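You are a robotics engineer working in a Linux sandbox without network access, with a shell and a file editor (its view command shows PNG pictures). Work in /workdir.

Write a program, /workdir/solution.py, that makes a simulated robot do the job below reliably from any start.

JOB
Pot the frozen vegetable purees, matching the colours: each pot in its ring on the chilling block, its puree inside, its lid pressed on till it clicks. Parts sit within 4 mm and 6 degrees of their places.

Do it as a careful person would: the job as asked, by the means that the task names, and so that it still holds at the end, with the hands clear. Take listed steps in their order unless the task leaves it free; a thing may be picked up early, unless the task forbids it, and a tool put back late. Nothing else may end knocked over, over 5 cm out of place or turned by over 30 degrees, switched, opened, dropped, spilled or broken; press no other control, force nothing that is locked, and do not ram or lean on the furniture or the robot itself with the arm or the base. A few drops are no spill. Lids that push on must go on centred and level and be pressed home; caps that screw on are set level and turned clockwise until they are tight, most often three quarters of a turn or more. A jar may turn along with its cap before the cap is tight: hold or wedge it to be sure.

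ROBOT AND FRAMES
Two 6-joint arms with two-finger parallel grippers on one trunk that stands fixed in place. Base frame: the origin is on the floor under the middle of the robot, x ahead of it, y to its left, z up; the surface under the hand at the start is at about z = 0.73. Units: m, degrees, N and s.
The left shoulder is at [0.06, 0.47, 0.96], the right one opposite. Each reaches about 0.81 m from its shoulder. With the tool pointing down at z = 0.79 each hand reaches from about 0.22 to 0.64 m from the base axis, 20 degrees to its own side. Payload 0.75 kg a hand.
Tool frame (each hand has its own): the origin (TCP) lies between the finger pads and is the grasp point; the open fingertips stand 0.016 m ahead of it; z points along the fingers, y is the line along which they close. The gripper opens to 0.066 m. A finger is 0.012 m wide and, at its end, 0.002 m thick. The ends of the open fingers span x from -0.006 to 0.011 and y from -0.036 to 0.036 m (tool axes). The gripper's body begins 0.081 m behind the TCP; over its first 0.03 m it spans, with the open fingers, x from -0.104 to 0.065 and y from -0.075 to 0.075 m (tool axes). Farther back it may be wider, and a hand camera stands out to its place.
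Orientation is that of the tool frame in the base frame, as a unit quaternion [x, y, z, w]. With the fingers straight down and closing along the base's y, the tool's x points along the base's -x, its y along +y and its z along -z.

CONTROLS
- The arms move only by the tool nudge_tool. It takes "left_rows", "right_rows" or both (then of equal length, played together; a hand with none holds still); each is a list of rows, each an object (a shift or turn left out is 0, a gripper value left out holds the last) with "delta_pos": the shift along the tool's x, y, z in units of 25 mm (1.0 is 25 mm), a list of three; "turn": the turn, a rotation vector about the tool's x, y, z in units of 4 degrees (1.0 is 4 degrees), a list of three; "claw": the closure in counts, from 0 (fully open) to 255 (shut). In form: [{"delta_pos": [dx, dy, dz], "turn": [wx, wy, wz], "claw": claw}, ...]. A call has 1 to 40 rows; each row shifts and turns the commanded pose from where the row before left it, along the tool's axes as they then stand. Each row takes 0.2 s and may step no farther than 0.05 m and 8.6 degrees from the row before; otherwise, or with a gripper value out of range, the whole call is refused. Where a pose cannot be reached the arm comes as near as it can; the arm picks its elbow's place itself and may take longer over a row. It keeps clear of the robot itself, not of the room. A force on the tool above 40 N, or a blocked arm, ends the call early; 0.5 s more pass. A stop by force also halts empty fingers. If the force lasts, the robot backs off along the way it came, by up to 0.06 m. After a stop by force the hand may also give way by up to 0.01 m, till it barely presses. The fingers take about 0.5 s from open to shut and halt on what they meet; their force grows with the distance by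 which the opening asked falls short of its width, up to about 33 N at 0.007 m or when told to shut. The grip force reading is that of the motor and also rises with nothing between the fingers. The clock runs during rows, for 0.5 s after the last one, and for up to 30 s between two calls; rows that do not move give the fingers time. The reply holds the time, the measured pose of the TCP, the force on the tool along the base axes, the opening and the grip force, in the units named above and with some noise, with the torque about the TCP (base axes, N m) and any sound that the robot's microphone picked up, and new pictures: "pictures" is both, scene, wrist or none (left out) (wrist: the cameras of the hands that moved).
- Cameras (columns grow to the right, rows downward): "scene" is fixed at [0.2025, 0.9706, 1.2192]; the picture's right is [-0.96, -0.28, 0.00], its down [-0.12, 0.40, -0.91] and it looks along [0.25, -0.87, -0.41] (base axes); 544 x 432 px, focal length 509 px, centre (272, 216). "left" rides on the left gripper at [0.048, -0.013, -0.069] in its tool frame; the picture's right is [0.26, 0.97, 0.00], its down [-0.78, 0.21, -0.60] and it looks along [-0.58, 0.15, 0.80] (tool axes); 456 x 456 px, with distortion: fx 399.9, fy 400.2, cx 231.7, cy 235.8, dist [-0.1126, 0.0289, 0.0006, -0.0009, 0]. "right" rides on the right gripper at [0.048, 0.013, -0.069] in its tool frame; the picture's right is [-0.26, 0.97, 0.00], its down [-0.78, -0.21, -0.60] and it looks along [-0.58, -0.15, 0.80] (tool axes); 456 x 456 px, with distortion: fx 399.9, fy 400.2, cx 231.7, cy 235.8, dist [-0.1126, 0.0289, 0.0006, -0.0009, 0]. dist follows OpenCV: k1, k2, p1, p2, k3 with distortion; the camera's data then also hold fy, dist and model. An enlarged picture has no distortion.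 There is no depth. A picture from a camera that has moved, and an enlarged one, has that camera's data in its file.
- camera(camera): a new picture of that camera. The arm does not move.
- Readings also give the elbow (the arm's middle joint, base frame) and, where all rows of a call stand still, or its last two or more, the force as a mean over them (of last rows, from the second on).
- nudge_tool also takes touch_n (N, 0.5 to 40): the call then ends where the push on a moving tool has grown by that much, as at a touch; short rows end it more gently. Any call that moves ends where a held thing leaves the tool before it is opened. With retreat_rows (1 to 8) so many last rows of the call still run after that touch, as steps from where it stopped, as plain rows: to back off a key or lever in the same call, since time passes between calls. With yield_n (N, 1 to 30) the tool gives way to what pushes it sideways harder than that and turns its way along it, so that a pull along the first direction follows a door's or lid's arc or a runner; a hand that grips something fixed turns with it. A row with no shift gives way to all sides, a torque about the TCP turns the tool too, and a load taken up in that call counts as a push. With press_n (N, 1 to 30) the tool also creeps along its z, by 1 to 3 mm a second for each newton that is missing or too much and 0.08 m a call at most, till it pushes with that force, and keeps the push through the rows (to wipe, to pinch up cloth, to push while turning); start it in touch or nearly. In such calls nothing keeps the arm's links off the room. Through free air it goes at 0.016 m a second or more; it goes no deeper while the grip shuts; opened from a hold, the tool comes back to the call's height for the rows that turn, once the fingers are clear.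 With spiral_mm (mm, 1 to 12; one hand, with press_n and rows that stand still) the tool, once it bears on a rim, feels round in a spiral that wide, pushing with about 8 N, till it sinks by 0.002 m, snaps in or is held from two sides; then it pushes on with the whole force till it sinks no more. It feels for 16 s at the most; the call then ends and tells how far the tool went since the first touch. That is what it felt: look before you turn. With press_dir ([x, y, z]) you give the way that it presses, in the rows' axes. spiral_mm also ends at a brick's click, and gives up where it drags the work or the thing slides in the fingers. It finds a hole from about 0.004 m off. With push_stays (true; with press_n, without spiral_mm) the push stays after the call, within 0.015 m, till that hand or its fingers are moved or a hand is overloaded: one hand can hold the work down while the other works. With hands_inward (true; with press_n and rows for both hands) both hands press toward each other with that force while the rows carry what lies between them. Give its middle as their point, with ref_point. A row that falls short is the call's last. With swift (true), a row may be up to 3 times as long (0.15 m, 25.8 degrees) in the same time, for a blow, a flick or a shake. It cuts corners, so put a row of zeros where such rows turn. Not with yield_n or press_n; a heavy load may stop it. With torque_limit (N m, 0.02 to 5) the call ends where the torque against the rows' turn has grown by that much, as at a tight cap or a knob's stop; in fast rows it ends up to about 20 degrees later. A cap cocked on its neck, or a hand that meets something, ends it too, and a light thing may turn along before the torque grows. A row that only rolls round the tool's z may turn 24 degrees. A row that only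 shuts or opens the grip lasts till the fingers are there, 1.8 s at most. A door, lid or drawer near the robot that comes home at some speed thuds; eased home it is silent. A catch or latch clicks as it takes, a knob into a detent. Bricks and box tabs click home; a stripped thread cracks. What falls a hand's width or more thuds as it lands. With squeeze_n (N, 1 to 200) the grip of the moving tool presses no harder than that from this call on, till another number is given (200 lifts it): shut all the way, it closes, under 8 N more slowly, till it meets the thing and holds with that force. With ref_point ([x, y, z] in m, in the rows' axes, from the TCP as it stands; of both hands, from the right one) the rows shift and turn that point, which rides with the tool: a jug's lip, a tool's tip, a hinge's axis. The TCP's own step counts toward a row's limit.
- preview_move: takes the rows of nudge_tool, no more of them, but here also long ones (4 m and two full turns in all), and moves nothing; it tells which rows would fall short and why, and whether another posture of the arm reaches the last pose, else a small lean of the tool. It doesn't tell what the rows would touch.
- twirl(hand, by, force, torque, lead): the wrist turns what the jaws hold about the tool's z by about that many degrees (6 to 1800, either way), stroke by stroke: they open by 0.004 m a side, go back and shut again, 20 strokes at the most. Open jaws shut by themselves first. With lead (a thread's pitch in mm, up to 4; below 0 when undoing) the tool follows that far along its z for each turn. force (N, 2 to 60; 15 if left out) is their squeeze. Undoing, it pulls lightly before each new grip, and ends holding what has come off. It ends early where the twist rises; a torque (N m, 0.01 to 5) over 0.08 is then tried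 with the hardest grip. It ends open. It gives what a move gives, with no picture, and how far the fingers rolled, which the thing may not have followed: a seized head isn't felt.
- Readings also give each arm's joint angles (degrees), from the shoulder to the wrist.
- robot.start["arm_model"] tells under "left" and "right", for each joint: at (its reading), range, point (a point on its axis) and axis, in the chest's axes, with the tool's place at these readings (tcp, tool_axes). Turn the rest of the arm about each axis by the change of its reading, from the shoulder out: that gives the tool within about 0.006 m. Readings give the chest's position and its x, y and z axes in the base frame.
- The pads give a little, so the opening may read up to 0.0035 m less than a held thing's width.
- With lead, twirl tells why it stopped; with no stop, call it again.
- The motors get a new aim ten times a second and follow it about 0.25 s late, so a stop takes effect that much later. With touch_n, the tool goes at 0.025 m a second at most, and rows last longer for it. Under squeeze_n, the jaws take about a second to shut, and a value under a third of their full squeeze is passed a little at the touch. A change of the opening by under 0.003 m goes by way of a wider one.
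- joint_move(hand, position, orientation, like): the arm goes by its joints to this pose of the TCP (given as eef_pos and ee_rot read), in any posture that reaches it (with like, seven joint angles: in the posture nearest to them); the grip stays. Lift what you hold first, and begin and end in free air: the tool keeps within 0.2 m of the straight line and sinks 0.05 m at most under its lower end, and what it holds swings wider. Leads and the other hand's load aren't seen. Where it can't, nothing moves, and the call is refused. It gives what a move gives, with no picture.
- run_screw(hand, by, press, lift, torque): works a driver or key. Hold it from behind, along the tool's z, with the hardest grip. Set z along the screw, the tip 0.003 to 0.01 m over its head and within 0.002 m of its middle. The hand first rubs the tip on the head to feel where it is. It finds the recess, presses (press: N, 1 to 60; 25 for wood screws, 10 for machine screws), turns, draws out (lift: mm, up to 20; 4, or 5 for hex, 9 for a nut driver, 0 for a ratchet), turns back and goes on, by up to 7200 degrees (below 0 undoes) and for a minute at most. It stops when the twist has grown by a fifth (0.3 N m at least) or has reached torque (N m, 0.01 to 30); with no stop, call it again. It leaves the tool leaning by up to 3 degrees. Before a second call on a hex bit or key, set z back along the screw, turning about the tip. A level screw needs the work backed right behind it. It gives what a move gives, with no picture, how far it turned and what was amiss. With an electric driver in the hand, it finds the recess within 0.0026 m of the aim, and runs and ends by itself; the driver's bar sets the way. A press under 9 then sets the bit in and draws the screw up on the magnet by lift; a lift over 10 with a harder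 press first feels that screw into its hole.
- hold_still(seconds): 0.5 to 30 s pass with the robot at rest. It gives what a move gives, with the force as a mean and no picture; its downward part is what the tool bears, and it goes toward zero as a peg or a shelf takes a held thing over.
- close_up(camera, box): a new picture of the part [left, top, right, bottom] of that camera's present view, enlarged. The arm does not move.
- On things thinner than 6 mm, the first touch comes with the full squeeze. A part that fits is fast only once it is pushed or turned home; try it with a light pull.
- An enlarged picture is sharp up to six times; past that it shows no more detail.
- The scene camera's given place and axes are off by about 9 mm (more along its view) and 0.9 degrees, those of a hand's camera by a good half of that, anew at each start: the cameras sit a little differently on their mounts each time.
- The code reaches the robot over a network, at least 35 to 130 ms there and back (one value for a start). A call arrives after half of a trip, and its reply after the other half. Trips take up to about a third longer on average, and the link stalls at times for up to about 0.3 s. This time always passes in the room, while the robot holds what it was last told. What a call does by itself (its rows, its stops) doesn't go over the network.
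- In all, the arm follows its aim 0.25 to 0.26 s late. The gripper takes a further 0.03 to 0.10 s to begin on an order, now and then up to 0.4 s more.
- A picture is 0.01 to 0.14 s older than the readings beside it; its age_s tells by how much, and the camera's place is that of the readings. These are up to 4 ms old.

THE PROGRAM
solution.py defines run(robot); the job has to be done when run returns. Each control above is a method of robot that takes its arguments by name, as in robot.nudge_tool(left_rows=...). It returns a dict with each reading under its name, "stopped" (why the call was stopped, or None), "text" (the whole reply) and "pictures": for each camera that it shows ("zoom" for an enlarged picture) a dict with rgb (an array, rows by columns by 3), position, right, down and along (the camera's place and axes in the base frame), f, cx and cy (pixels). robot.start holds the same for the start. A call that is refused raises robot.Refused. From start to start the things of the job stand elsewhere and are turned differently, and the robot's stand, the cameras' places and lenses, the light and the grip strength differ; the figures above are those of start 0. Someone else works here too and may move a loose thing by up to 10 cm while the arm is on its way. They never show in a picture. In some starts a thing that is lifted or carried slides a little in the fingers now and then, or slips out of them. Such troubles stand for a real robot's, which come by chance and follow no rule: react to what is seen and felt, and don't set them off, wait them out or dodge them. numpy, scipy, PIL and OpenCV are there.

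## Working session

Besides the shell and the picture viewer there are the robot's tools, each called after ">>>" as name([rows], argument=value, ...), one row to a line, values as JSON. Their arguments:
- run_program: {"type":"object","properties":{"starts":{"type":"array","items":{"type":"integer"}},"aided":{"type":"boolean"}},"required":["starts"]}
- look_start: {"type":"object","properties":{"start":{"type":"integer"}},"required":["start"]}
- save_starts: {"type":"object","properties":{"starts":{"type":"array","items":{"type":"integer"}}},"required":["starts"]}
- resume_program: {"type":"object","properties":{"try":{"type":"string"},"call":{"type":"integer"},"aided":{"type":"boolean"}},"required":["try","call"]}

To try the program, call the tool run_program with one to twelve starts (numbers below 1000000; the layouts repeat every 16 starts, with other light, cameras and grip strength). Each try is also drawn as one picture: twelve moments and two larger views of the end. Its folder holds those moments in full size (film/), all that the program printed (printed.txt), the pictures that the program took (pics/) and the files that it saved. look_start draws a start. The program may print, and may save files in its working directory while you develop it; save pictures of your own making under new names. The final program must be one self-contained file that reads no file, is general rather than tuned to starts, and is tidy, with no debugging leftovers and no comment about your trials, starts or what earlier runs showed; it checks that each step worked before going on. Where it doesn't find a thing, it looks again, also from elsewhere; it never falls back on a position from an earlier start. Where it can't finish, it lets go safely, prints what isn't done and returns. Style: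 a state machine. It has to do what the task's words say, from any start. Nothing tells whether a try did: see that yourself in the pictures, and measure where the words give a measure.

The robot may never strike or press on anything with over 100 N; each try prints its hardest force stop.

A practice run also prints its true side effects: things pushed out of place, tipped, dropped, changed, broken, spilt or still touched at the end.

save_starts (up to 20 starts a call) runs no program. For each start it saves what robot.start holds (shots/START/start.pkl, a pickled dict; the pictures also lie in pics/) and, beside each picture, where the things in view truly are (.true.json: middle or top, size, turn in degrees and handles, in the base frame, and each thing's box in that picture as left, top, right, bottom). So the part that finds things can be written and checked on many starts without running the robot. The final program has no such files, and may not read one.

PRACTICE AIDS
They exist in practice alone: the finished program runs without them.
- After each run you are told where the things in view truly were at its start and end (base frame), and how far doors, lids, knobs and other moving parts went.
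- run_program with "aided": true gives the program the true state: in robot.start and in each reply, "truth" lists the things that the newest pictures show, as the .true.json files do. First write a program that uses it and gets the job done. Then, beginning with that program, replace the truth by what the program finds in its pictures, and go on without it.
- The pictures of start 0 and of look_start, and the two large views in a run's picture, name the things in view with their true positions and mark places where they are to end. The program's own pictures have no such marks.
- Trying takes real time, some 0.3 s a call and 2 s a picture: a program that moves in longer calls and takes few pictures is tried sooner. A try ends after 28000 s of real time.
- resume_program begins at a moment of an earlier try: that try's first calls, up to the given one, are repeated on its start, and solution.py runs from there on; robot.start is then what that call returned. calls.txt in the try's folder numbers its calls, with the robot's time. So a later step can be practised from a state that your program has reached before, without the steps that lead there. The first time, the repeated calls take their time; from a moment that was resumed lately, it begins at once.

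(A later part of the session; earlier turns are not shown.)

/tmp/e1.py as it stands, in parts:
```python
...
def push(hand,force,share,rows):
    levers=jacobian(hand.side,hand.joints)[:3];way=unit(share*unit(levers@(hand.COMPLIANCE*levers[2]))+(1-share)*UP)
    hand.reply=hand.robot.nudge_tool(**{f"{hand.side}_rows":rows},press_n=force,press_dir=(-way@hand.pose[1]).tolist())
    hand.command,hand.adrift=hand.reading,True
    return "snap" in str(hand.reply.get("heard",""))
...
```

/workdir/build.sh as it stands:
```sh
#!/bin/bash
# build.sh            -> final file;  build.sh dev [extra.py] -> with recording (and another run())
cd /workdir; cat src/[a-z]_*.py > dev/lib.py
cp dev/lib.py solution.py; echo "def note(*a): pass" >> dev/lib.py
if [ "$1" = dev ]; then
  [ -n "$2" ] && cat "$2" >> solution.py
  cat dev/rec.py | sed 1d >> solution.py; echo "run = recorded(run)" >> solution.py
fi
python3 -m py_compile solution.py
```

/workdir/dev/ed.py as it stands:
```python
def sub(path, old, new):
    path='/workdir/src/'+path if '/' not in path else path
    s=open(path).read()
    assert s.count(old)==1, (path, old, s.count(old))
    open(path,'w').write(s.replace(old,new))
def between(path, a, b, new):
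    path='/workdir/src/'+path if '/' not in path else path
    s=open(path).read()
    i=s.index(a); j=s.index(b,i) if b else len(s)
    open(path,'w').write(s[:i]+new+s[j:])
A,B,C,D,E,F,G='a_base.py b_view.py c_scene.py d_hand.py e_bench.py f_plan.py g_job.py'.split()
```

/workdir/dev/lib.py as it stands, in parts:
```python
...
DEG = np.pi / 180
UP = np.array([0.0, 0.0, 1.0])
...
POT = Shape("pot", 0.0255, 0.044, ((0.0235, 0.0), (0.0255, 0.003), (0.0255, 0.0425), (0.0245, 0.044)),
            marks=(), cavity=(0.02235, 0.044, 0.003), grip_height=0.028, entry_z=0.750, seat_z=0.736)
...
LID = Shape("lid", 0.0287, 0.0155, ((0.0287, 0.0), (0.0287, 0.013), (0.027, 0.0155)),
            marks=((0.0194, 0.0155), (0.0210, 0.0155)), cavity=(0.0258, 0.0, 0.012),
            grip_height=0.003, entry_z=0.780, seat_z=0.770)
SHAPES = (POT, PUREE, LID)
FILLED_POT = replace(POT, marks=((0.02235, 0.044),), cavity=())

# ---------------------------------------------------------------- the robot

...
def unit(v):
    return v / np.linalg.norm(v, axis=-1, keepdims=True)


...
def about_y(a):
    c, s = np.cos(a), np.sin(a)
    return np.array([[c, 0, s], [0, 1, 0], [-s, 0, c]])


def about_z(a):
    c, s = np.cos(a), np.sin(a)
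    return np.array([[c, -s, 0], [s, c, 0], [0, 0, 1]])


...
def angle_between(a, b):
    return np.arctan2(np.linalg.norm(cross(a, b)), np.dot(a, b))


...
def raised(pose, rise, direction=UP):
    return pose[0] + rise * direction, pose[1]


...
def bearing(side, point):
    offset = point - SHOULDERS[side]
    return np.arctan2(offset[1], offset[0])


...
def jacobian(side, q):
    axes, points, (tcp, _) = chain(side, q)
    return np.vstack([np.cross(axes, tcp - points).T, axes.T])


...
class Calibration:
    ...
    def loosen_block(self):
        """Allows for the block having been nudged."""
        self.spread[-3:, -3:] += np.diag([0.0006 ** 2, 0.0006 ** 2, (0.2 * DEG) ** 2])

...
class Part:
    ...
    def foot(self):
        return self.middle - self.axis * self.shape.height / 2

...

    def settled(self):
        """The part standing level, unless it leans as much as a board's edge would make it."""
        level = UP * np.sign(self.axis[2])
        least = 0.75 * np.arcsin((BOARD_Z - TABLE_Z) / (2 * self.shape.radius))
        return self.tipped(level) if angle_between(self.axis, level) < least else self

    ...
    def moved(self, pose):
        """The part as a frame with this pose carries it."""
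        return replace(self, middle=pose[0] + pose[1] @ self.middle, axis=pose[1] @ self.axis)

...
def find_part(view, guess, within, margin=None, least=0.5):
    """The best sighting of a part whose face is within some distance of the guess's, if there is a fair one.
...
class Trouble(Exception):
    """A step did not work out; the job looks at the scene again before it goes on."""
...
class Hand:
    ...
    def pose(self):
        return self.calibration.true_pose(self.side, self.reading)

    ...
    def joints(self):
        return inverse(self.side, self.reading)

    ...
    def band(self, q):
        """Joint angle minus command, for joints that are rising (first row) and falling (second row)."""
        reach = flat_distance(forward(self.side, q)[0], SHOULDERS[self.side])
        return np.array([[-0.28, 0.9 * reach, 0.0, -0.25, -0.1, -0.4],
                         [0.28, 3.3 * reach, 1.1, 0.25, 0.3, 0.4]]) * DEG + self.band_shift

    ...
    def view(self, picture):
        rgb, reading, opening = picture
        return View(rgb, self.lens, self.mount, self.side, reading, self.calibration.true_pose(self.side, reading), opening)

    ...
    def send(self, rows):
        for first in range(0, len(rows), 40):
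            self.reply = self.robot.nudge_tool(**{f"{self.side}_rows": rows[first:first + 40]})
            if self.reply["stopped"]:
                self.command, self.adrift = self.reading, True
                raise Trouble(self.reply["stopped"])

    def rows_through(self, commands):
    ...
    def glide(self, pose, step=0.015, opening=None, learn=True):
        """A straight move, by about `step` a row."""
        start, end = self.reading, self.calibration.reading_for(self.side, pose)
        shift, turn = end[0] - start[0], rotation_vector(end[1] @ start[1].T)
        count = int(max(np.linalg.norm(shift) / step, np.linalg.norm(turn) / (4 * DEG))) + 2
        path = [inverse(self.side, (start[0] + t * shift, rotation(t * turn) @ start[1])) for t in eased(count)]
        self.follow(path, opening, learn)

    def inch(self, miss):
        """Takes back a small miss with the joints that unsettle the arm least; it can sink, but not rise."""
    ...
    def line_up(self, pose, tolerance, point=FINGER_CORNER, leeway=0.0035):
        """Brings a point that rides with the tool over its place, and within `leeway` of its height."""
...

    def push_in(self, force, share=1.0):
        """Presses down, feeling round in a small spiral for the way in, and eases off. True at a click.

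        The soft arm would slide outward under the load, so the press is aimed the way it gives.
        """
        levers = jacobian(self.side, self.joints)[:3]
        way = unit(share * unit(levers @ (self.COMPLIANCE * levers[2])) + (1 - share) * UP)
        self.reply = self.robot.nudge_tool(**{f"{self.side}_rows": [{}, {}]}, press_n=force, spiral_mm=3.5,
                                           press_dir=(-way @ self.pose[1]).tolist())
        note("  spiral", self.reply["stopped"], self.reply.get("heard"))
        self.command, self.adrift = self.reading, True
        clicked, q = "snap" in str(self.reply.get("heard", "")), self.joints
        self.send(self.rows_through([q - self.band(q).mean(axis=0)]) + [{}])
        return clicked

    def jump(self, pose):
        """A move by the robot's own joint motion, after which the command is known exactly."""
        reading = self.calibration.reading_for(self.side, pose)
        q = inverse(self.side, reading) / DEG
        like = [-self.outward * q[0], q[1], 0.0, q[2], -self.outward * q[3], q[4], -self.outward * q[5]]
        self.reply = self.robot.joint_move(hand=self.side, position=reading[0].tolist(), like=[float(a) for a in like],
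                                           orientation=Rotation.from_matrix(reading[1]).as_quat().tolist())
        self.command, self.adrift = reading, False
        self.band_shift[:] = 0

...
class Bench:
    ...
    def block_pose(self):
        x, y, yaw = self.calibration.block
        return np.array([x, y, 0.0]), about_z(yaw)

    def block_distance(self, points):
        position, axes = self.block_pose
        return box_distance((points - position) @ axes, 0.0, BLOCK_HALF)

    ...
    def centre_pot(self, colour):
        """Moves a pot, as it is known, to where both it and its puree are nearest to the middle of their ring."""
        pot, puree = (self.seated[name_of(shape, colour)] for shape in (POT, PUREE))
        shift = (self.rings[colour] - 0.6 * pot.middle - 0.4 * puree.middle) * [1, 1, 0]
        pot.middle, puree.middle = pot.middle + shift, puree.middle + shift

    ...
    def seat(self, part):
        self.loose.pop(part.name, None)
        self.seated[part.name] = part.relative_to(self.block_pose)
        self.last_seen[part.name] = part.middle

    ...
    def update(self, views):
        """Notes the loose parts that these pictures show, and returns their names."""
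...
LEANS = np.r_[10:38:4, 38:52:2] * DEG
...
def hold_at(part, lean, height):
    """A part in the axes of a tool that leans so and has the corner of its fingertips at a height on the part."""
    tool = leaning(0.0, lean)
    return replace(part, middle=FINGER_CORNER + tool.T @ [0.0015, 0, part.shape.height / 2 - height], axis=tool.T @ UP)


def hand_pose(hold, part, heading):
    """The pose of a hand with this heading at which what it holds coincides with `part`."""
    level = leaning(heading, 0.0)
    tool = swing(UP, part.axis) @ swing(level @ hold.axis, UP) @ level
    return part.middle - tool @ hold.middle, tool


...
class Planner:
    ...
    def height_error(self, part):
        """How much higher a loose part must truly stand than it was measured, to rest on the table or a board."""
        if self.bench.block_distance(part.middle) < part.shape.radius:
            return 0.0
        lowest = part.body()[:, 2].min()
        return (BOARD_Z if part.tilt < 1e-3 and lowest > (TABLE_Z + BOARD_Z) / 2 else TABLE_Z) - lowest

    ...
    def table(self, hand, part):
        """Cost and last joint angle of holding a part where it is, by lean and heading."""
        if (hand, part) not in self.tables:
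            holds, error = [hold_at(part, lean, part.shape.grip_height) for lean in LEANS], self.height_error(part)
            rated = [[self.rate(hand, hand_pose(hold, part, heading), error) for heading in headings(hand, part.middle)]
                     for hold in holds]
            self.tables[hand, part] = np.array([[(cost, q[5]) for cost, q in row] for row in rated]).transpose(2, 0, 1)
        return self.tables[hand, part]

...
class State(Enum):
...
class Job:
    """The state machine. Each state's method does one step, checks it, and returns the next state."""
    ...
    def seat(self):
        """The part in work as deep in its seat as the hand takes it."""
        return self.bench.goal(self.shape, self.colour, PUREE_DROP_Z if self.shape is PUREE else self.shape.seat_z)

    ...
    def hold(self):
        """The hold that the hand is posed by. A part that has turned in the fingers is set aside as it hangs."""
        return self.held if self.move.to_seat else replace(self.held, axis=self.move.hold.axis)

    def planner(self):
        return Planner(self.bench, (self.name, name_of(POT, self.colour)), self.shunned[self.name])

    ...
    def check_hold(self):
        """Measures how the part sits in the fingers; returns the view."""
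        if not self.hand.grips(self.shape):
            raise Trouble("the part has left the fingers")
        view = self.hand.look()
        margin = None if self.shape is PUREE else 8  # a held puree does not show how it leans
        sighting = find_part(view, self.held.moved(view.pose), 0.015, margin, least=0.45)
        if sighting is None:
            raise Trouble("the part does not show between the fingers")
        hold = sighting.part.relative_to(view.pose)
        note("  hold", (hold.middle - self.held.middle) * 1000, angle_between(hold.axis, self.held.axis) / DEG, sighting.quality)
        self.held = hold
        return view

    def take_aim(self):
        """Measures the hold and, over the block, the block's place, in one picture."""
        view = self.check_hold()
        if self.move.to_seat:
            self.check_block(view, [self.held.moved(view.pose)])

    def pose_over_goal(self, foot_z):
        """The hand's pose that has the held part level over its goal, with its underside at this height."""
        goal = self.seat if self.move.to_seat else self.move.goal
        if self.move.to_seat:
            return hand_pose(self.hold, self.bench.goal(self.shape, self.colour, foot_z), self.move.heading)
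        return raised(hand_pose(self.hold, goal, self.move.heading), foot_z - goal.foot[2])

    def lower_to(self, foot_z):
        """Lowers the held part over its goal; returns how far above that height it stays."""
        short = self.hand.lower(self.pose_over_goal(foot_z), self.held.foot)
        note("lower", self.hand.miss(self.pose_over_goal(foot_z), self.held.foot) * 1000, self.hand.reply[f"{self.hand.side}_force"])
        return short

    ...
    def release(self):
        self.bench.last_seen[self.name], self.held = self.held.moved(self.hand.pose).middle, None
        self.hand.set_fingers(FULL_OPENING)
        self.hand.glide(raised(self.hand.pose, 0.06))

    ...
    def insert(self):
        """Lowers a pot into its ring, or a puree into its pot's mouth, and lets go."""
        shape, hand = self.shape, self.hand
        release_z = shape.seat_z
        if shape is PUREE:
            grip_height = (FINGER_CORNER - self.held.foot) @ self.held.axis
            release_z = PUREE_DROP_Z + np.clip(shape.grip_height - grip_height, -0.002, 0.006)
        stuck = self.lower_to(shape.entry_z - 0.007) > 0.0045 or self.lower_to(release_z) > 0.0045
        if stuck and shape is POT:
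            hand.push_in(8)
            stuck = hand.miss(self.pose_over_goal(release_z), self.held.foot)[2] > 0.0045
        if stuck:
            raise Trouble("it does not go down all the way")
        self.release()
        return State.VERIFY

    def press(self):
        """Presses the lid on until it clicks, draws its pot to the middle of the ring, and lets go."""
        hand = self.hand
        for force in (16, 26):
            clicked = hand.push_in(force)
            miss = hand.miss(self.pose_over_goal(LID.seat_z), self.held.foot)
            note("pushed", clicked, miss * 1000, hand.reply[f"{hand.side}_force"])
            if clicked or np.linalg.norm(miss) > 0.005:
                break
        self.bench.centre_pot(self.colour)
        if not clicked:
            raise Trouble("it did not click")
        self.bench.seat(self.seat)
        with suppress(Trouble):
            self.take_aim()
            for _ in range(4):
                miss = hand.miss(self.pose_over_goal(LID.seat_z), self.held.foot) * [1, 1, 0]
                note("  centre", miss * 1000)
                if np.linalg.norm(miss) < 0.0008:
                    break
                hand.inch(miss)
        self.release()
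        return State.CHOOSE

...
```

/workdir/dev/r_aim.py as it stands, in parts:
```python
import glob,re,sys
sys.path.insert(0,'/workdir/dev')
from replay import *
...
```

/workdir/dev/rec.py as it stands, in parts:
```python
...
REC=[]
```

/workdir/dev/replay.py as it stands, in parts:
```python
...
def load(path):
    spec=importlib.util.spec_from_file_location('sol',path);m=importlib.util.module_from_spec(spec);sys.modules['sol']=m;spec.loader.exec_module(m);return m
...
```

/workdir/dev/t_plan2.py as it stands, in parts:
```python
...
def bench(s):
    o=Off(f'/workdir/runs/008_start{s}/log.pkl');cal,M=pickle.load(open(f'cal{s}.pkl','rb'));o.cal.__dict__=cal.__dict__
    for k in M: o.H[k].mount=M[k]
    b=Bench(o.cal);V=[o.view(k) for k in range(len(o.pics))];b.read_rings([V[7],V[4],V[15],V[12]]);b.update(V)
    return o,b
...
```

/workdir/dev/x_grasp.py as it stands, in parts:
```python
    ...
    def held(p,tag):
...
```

```bash
cd /workdir && cat > /tmp/e.py <<'EOF'
import sys; sys.path.insert(0,'/workdir/dev')
from ed import *
sub(A,'''FILLED_POT = replace(POT, marks=((0.02235, 0.044),), cavity=())
''','''FILLED_POT = replace(POT, marks=((0.02235, 0.044),), cavity=())
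LID_DIP = 6 * DEG  # a lid meets its pot with its near edge this much low, to hook that edge over the rim
''')
between(D,'    def push_in(','    def jump(','''    def push(self, force, moves=(), share=0.0):
        """Presses down through some small moves, or for three seconds on the spot. True at a click.

        The soft arm slides outward under a load, so the press can be aimed by a share of the way it gives.
        """
        levers, tool = jacobian(self.side, self.joints)[:3], self.pose[1]
        way = unit(share * unit(levers @ (self.COMPLIANCE * levers[2])) + (1 - share) * UP)
        rows = [{"delta_pos": (move @ tool / 0.025).tolist()} for move in moves] or [{}] * 15
        self.reply = self.robot.nudge_tool(**{f"{self.side}_rows": rows}, press_n=force, press_dir=(-way @ tool).tolist())
        self.command, self.adrift = self.reading, True
        return "snap" in str(self.reply.get("heard", ""))

    def ease_off(self):
        q = self.joints
        self.send(self.rows_through([q - self.band(q).mean(axis=0)]) + [{}])

''')
sub(C,'''    def settled(self):''','''    def turned(self, axis):
        """The part with another axis and its foot where it is."""
        return replace(self, axis=axis, middle=self.foot + axis * self.shape.height / 2)

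    def settled(self):''')
sub(F,'''            holds, error = [hold_at(part, lean, part.shape.grip_height) for lean in LEANS], self.height_error(part)
''','''            dip = LID_DIP if part.shape is LID and self.bench.block_distance(part.middle) < 0 else 0.0
            holds, error = [hold_at(part, lean + dip, part.shape.grip_height) for lean in LEANS], self.height_error(part)
''')
between(G,'''        """The hold that the hand is posed by.''','''    def planner(''','''        """The hold that the hand is posed by: a lid is dipped, and a part is set aside as it hangs."""
        if not self.move.to_seat:
            return replace(self.held, axis=self.move.hold.axis)
        return self.held.turned(about_y(-LID_DIP) @ self.held.axis) if self.shape is LID else self.held

''')
between(G,'''    def pose_over_goal(''','''    def lower_to(''','''    def pose_over_goal(self, foot_z, beyond=0.0):
        """The hand's pose that has the held part over its goal, or so far beyond it, with its underside at this height."""
        goal = self.bench.goal(self.shape, self.colour, foot_z) if self.move.to_seat else self.move.goal
        rise = 0.0 if self.move.to_seat else foot_z - goal.foot[2]
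        position, tool = hand_pose(self.hold, goal, self.move.heading)
        return position + about_z(self.move.heading) @ [beyond, 0, rise], tool

''')
sub(G,'''        stuck = self.lower_to(shape.entry_z - 0.007) > 0.0045 or self.lower_to(release_z) > 0.0045
        if stuck and shape is POT:
            hand.push_in(8)
            stuck = hand.miss(self.pose_over_goal(release_z), self.held.foot)[2] > 0.0045
        if stuck:
''','''        if self.lower_to(shape.entry_z - 0.007) > 0.0045 or self.lower_to(release_z) > 0.0045:
''')
sub(G,'''        shape, hand = self.shape, self.hand
        release_z = shape.seat_z''','''        shape = self.shape
        release_z = shape.seat_z''')
sub(G,'''        sighting = find_part(view, self.held.moved(view.pose), 0.015, margin, least=0.45)
''','''        expected = self.held.moved(view.pose)
        sighting = find_part(view, expected, 0.003, margin, least=0.6) or find_part(view, expected, 0.015, margin, least=0.45)
''')
sub(G,'''            clicked = hand.push_in(force)
''','''            clicked = hand.push(force, share=0.5)
''')
EOF
python3 /tmp/e.py
cat > dev/x_press.py <<'EOF'
MOST_SETBACKS=40
import json
VARIANTS=[(0,0,'inch'),(5,.0025,'inch'),(8,.003,'inch'),(5,.003,'sweep'),(8,.003,'sweep'),(6,.003,'both')]
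RNG=np.random.default_rng();COUNT=Counter();ORDER=[];TRIALS=4
def truth(job): return {t['name']:t for t in job.hand.reply.get('truth',[])}
def true_pot(job):
    T=truth(job);p,b=T.get(job.colour+' freezer pot'),T.get('chilling block')
    if p and b:
        pot=job.bench.seated[job.colour+' pot'];d=(np.array(p['centre'])-b['centre'])@job.bench.block_pose[1]
        return pot,d
    return None,None
_aim,_carry=Job.aim,Job.carry
BIAS={}
def carry(job):
    global LID_DIP
    if job.shape is LID and job.move.to_seat:
        if not ORDER: ORDER.extend(RNG.permutation(len(VARIANTS)))
        job.variant=VARIANTS[ORDER.pop()];LID_DIP=job.variant[0]*DEG
    return _carry(job)
def aim(job):
    if job.shape is not LID or not job.move.to_seat: return _aim(job)
    hand=job.hand;al,b,mode=job.variant
    job.calibration.loosen_block();job.take_aim()
    pot,d=true_pot(job)
    if pot is not None:
        off=BIAS.setdefault(job.colour,pot.middle-d);pot.middle=np.r_[(d+off)[:2],pot.middle[2]]
    low=LID.radius*np.sin(LID_DIP)
    hand.glide(job.pose_over_goal(LID.entry_z+low+0.011,-b));job.take_aim()
    hand.line_up(job.pose_over_goal(LID.entry_z+low+0.003,-b),0.0012,job.held.foot)
    return State.PRESS
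def press(job):
    global LID_DIP
    hand=job.hand;al,b,mode=job.variant;COUNT[job.colour]+=1;last=COUNT[job.colour]>=TRIALS
    R=about_z(job.move.heading);ahead=R[:,0]
    off=lambda z=LID.entry_z,beyond=0.:hand.miss(job.pose_over_goal(z,beyond),job.held.foot)
    def st():
        T=truth(job);l,p,bl=T.get(job.colour+' pot lid'),T.get(job.colour+' freezer pot'),T.get('chilling block')
        return (list((np.array(l['centre'])-p['centre'])@R*1000)+[l['tilt']] if l and p else [np.nan]*4)+[p['tilt'] if p else np.nan]+(list(np.array(bl['centre'])@R*1000)[:2] if bl else [np.nan]*2)
    steps=[]
    def rec(tag): steps.append((tag,list(off()@R*1000),st(),hand.reply[hand.side+'_force']))
    row=dict(k='%d %s'%(al,mode),b=b,last=last,elbow=hand.joints[2]/DEG,colour=job.colour,side=hand.side,lean=angle_between(job.held.axis,-UP)/DEG,turn=(job.move.heading-bearing(hand.side,hand.pose[0]))/DEG,steps=steps);t0=hand.reply['time']
    rec('start');clicked=False;Z=np.zeros(3)
    if mode!='sweep' and al:
        for _ in range(3):
            miss=off(LID.entry_z-0.003,-b)
            if miss[2]<0.004: break
            hand.inch(miss);rec('down')
    if mode=='inch':
        for _ in range(6):
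            miss=off(LID.entry_z-0.009,0.0007*bool(al))
            if miss[2]<0.0045: break
            hand.inch(np.r_[miss[:2],min(miss[2],0.006)]);rec('in')
    else:
        clicked=hand.push(3,[Z]*(4 if mode=='sweep' else 1)+[ahead*0.001]*4+[Z]*6);rec('sweep')
    m=off();row.update(dt=hand.reply['time']-t0,n=REC[0].n,clicked=clicked);ok=m[2]<-0.003 and np.linalg.norm(m[:2])<0.0045
    row['ok']=bool(ok)
    if not clicked and last and ok:
        share=float(RNG.choice([0.0,0.5,1.0]));row['share']=share
        for force in (16,26):
            clicked=hand.push(force,share=share);rec('push%d'%force)
            if clicked: break
        row['clicked2']=clicked
    LID_DIP=6*DEG
    if clicked:
        hand.ease_off();rec('ease');job.bench.centre_pot(job.colour);job.bench.seat(job.seat)
        with suppress(Trouble):
            job.take_aim();rec('aim')
            for _ in range(4):
                miss=off()*[1,1,0]
                if np.linalg.norm(miss)<0.0008: break
                hand.inch(miss);rec('centre')
        job.release();rec('end');open('trials.txt','a').write(json.dumps(row)+'\n');return State.CHOOSE
    hand.glide(raised(hand.pose,0.035),0.006,learn=False)
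    if off()[2]<0.02: hand.glide(raised(hand.pose,0.025),0.008,learn=False)
    hand.jump(raised(hand.pose,0.01));rec('up')
    before=job.held;job.check_hold();row['pivot']=angle_between(before.axis,job.held.axis)/DEG
    open('trials.txt','a').write(json.dumps(row)+'\n')
    if COUNT[job.colour]>9: job.snags=9;job.setbacks[job.name]=99;raise Trouble('enough')
    return State.CARRY
Job.aim,Job.press,Job.carry=aim,press,carry
EOF
./build.sh dev dev/x_press.py && python3 dev/check.py dev/lib.py; grep -n "plan red lid" runs/018_start2[0-6]/notes.txt | head; python3 -c "
import pickle
print(sorted(pickle.load(open('/workdir/snaps/018_start20.pkl','rb'))))"; sed -n '1,3p' runs/018_start20/calls.txt; cat dev/snap.py
```

```text
undefined set()
unused ['ease_off', 'survey', 'choose', 'search', 'approach', 'grasp', 'carry', 'aim', 'insert', 'press', 'set_aside', 'verify', 'recover', 'inspect']
unknown attrs {'joint_move', 'Refused', 'camera', 'nudge_tool'}
runs/018_start20/notes.txt:112:[220] plan red lid [ 0.621 -0.251  0.747] [ 1.4 -1.4  5.2] tilt 8.86 right 6.86 lean 22.00 -30.67 True
runs/018_start21/notes.txt:108:[213] plan red lid [ 0.382 -0.114  0.736] [ 2.1 -2.4 -1.3] tilt 0.00 right 2.23 lean 26.00 -34.14 True
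runs/018_start21/notes.txt:151:[316] plan red lid [ 0.392 -0.086  0.739] [1.6 3.9 1. ] tilt 0.00 right 2.47 lean 22.00 81.18 True
runs/018_start22/notes.txt:107:[210] plan red lid [ 0.475 -0.152  0.743] [ 2.7 -1.   2. ] tilt 11.18 right 4.90 lean 38.00 89.44 True
runs/018_start23/notes.txt:100:[195] plan red lid [ 0.618 -0.397  0.745] [ 1.1 -2.8  6.1] tilt 0.00 right 1.70 lean 18.00 23.45 True
runs/018_start23/notes.txt:131:[268] plan red lid [0.331 0.089 0.738] [ 0.924 -0.564  0.407] tilt 0.00 right 1.94 lean 26.00 86.16 True
runs/018_start24/notes.txt:107:[215] plan red lid [0.611 0.116 0.735] [ 0.8 -1.3  0.3] tilt 0.00 left 2.13 lean 26.00 -48.73 True
runs/018_start25/notes.txt:117:[242] plan red lid [ 0.436 -0.312  0.749] [-1.3 -2.8  4.3] tilt 0.00 right 2.74 lean 34.00 114.85 True
runs/018_start26/notes.txt:113:[248] plan red lid [0.346 0.072 0.74 ] [-0.224  0.191  0.514] tilt 0.00 right 1.82 lean 22.00 78.16 True
[43, 66, 90, 117, 123, 148, 169, 194, 216, 327, 448, 470, 592]
1 3.3 s joint_move
2 6.5 s joint_move
3 7.9 s nudge_tool
from replay import *
import rec;rec.np=np
run=sys.argv[1];stop=int(sys.argv[2])
log=load_log(f'/workdir/runs/{run}/log.pkl');m=load(f'/workdir/runs/{run}/solution.py');m.print=m.note=lambda *a,**k:None
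r=Replay(log,stop);job=m.Job(r);store={};choose=m.Job.choose
def kept(job):
    rec.keep(job,store,r.i,log[0][2]);s=choose(job);print(r.i,job.name,end='; ');return s
m.Job.choose=kept
try: job.run()
except End as e: print(e)
pickle.dump(store,open(f'/workdir/snaps/{run}.pkl','wb'))
```

```bash
cd /workdir && sed -n '212,218p' runs/018_start20/calls.txt
```

```text
212 412.5 s nudge_tool
213 413.7 s nudge_tool
214 415.6 s nudge_tool
215 418.5 s nudge_tool
216 418.6 s camera
217 427.8 s nudge_tool
218 431.9 s nudge_tool
```

>>> resume_program(try="018_start20", call=215, aided=true)

```text
start 20: the program crashed; ended at 543 s after 89 calls; force stops 0; side effects: none; picture: runs/019_start20/film.png
truly, at the start (base frame, m): chilling block middle [0.546, -0.009, 0.74], turned -96.0 degrees; orange freezer pot middle [0.713, 0.427, 0.752], turned -134.0 degrees; frozen carrot puree middle [0.44, -0.246, 0.754], turned 107.0 degrees; green freezer pot middle [0.608, 0.334, 0.761], turned -23.0 degrees; frozen pea puree middle [0.362, -0.128, 0.745], turned -83.0 degrees; red freezer pot middle [0.301, 0.38, 0.752], turned 88.0 degrees; frozen tomato puree middle [0.566, 0.515, 0.745], turned 140.0 degrees; yellow freezer pot middle [0.474, 0.254, 0.761], turned 76.0 degrees; frozen pumpkin puree middle [0.491, 0.334, 0.754], turned 70.0 degrees; white freezer pot middle [0.352, 0.298, 0.757], turned -39.0 degrees; frozen potato puree middle [0.408, -0.489, 0.745], turned -62.0 degrees; purple freezer pot middle [0.453, 0.419, 0.761], turned 79.0 degrees; frozen beetroot puree middle [0.37, -0.012, 0.745], turned -87.0 degrees; orange pot lid middle [0.621, -0.515, 0.738], turned 81.0 degrees; green pot lid middle [0.337, -0.252, 0.738], turned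 45.0 degrees; red pot lid middle [0.621, -0.248, 0.747], turned -61.0 degrees
truly, at the end (base frame, m): chilling block middle [0.547, -0.008, 0.74], turned -96.0 degrees; orange freezer pot middle [0.597, 0.07, 0.758], turned -160.0 degrees; frozen carrot puree middle [0.44, -0.246, 0.754], turned 107.0 degrees; green freezer pot middle [0.589, -0.012, 0.758], turned -20.0 degrees; frozen pea puree middle [0.362, -0.128, 0.745], turned -83.0 degrees; red freezer pot middle [0.581, -0.095, 0.758], turned 36.0 degrees; frozen tomato puree middle [0.566, 0.515, 0.745], turned 140.0 degrees; yellow freezer pot middle [0.512, 0.079, 0.758], turned 73.0 degrees; frozen pumpkin puree middle [0.514, 0.078, 0.755], turned 45.0 degrees; white freezer pot middle [0.506, -0.004, 0.758], turned -2.0 degrees; frozen potato puree middle [0.408, -0.489, 0.745], turned -62.0 degrees; purple freezer pot middle [0.499, -0.085, 0.758], turned 82.0 degrees; frozen beetroot puree middle [0.37, -0.012, 0.745], turned -87.0 degrees; orange pot lid middle [0.621, -0.515, 0.738], turned 81.0 degrees; green pot lid middle [0.337, -0.252, 0.738], turned 45.0 degrees; red pot lid middle [0.581, -0.095, 0.776], turned -22.0 degrees
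[89] !!! crash Traceback (most recent call last): | real 158 s, cpu 8 s, calls 89
Traceback (most recent call last):
  File "solution.py", line 1919, in run
    try: fn(r) if robot.start['time']<1 else restore(r).run()
                                             ~~~~~~~~~~~~~~^^
  File "solution.py", line 1442, in run
    state = getattr(self, state.name.lower())()
  File "solution.py", line 1863, in press
    job.release();rec('end');open('trials.txt','a').write(json.dumps(row)+'\n');return State.CHOOSE
                  ~~~^^^^^^^
  File "solution.py", line 1831, in rec
    def rec(tag): steps.append((tag,list(off()@R*1000),st(),hand.reply[hand.side+'_force']))
                                         ~~~^^
  File "solution.py", line 1826, in <lambda>
    off=lambda z=LID.entry_z,beyond=0.:hand.miss(job.pose_over_goal(z,beyond),job.held.foot)
                                                 ~~~~~~~~~~~~~~~~~~^^^^^^^^^^
  File "solution.py", line 1519, in pose_over_goal
    position, tool = hand_pose(self.hold, goal, self.move.heading)
                               ^^^^^^^^^
  File "solution.py", line 1461, in hold
    return self.held.turned(about_y(-LID_DIP) @ self.held.axis) if self.shape is LID else self.held
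           ^^^^^^^^^^^^^^^^
AttributeError: 'NoneType' object has no attribute 'turned'
```

```bash
cd /workdir && python3 - <<'EOF'
s=open('dev/x_press.py').read()
s=s.replace("job.release();rec('end');","job.release();steps.append(('end',[0,0,0],st(),[0,0,0]));")
open('dev/x_press.py','w').write(s)
EOF
cat > dev/r_trials.py <<'EOF'
import json,glob,sys,numpy as np
np.set_printoptions(precision=1,suppress=True,linewidth=220,formatter={'float':lambda x:'%4.1f'%x})
T=[dict(json.loads(l),run=f.split('/')[-2][9:]) for f in sorted(glob.glob('/workdir/runs/%s*/trials.txt'%sys.argv[1])) for l in open(f)]
for t in T:
    t['fin']=[s for s in t['steps'] if s[0] in('start','down','in','sweep')][-1]
def show(t):
    print(t['run'],t['n'],t['colour'][:3],t['k'],'e%.0f lean %.0f turn %.0f'%(t['elbow'],t['lean'],t['turn']),'ok',t['ok'],'piv %.0f'%t.get('pivot',0),t.get('share',''),t.get('clicked2',''))
    for tag,m,s,f in t['steps']: print('    %-7s'%tag,np.array(m),np.array(s[:5]),np.array(s[5:])-t['steps'][0][2][5:],np.array(f,float))
if __name__=='__main__':
  for key in sorted({t['k'] for t in T}):
    A=[t for t in T if t['k']==key];G=[t for t in A if t['ok']]
    print(key,'n',len(A),'ok',len(G),'clicked',sum(t['clicked'] for t in A),'dt %.1f'%np.mean([t['dt'] for t in A]),'fin',np.mean([t['fin'][1] for t in G],0),np.std([t['fin'][1] for t in G],0),'pivot>7:',sum(t.get('pivot',0)>7 for t in A),'snap',sum(t.get('clicked2',0) for t in A),'/',sum('clicked2' in t for t in A))
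  if len(sys.argv)>2:
    for t in T:
        if eval(sys.argv[2]): show(t)
EOF
python3 dev/r_trials.py 019 True; cat runs/019_start20/notes.txt | head -30
```

```text
0 inch n 1 ok 1 clicked 0 dt 2.1 fin [-0.9 -1.7 -9.4] [ 0.0  0.0  0.0] pivot>7: 0 snap 0 / 0
6 both n 1 ok 1 clicked 0 dt 3.9 fin [ 1.3  0.6 -10.7] [ 0.0  0.0  0.0] pivot>7: 0 snap 0 / 0
8 sweep n 1 ok 1 clicked 0 dt 3.4 fin [ 2.8  0.4 -11.0] [ 0.0  0.0  0.0] pivot>7: 1 snap 0 / 0
20 43 red 0 inch e58 lean 33 turn -42 ok True piv 0  
    start   [-0.2 -1.0  0.5] [ 0.1 -1.0 30.0  2.0  0.0] [ 0.0  0.0] [-6.3 -4.5  0.9]
    in      [ 0.7  1.7 -3.2] [ 0.9  1.1 27.0  3.0  0.0] [ 0.0  0.0] [-0.3  0.7  0.9]
    in      [-0.9 -1.7 -9.4] [ 0.0  0.0 20.0  2.0  0.0] [ 0.0  0.0] [-3.1 -3.0  2.4]
    up      [-3.4 -4.7 21.8] [-2.6 -3.3 52.0  1.0  0.0] [ 0.0  0.0] [ 1.5  2.7  0.9]
20 54 red 8 sweep e67 lean 32 turn -43 ok True piv 8  
    start   [-3.2  0.3  6.2] [-4.1  0.5 36.0  9.0  0.0] [ 0.0  0.0] [-3.0 -2.3  1.4]
    sweep   [ 2.8  0.4 -11.0] [ 0.0  0.0 19.0  1.0  0.0] [ 0.0  0.0] [-3.3 -4.3  5.0]
    up      [ 3.5  1.7 29.2] [ 0.1 -1.0 59.0  2.0  0.0] [ 0.0  0.0] [ 1.0  0.9 -0.1]
20 65 red 6 both e76 lean 41 turn -33 ok True piv 1  
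    start   [-2.7  0.1  4.6] [-3.0  0.2 35.0  6.0  0.0] [ 0.0  0.0] [-3.9 -5.8  1.8]
    down    [-2.7  0.9 -0.3] [-3.9  1.2 30.0  6.0  0.0] [ 0.0  0.0] [-2.8 -3.3  3.4]
    sweep   [ 1.3  0.6 -10.7] [ 0.1  1.0 19.0  1.0  0.0] [ 0.0  0.0] [-3.4 -2.7  5.2]
    up      [-0.9 -0.2 23.7] [-2.0  0.1 53.0  0.0  0.0] [ 0.0  0.0] [ 0.0  0.9  0.3]
[0] resumed 018_start20 216
[2] plan yellow puree [0.495 0.333 0.754] [ 0.4 -1.3  2.2] tilt 0.00 left 0.01 lean 26.00 -59.47 True
[4]   hover [-1.9  0.1 -3. ] 0.90
[6]   steps 2
[7]   down [0.2 0.9 1.7] [ -8.2  31.5 110.8 -45.4  30.4 -87. ]
[10]   hold [ 1.2  1.5 -1.3] 0.01 0.92
[12]   hold [ 0.072  0.001 -0.146] 0.01 0.71
[12]   block 0.11 1.00 0.10
[14]   hold [ 0.424  0.056 -0.987] 0.06 0.62
[14]   block 0.11 1.00 0.59
[15]   steps 1
[15] lined [-1.1  0.2 -2. ] [ -34.    47.7   66.6  -25.    52.4 -115.3]
[16] lower [-0.6  0.4 -1.3] [-1.6, 3.1, 0.9]
[16] lower [-0.597  0.447 -0.485] [-1.6, 3.1, 0.9]
[20]   block 0.13 1.00 0.21
[20] puree [0.514 0.077 0.759] 0.94 [([2.0, 0.0], 0.94)]
[24] plan red lid [ 0.621 -0.251  0.747] [ 1.  -1.5  5.7] tilt 9.36 right 6.82 lean 22.00 -30.66 True
[26]   hover [ 0.2 -0.4  1.4] 0.74
[27]   steps 1
[29]   down [1.4 1.1 2.5] [ 31.7  56.   63.5 -37.6  50.3 -98.6]
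[32]   hold [-0.654  0.109  0.261] 8.69 0.82
[34]   hold [ 0.347  0.028 -0.499] 3.16 0.87
[34]   block 0.06 0.96 0.31
[36]   hold [ 0.001 -0.008  0.054] 0.16 0.87
[36]   block 0.06 0.96 0.23
[41]   steps 5
[46]   hold [ 0.034  0.011 -0.124] 0.08 0.89
[48]   hold [-0.091 -0.023  0.17 ] 0.19 0.93
[48]   block 0.07 1.00 0.15
[50]   hold [-0.028 -0.007  0.014] 0.17 0.90
```

```bash
cd /workdir && ./build.sh dev dev/x_press.py
```

```text
(no output)
```

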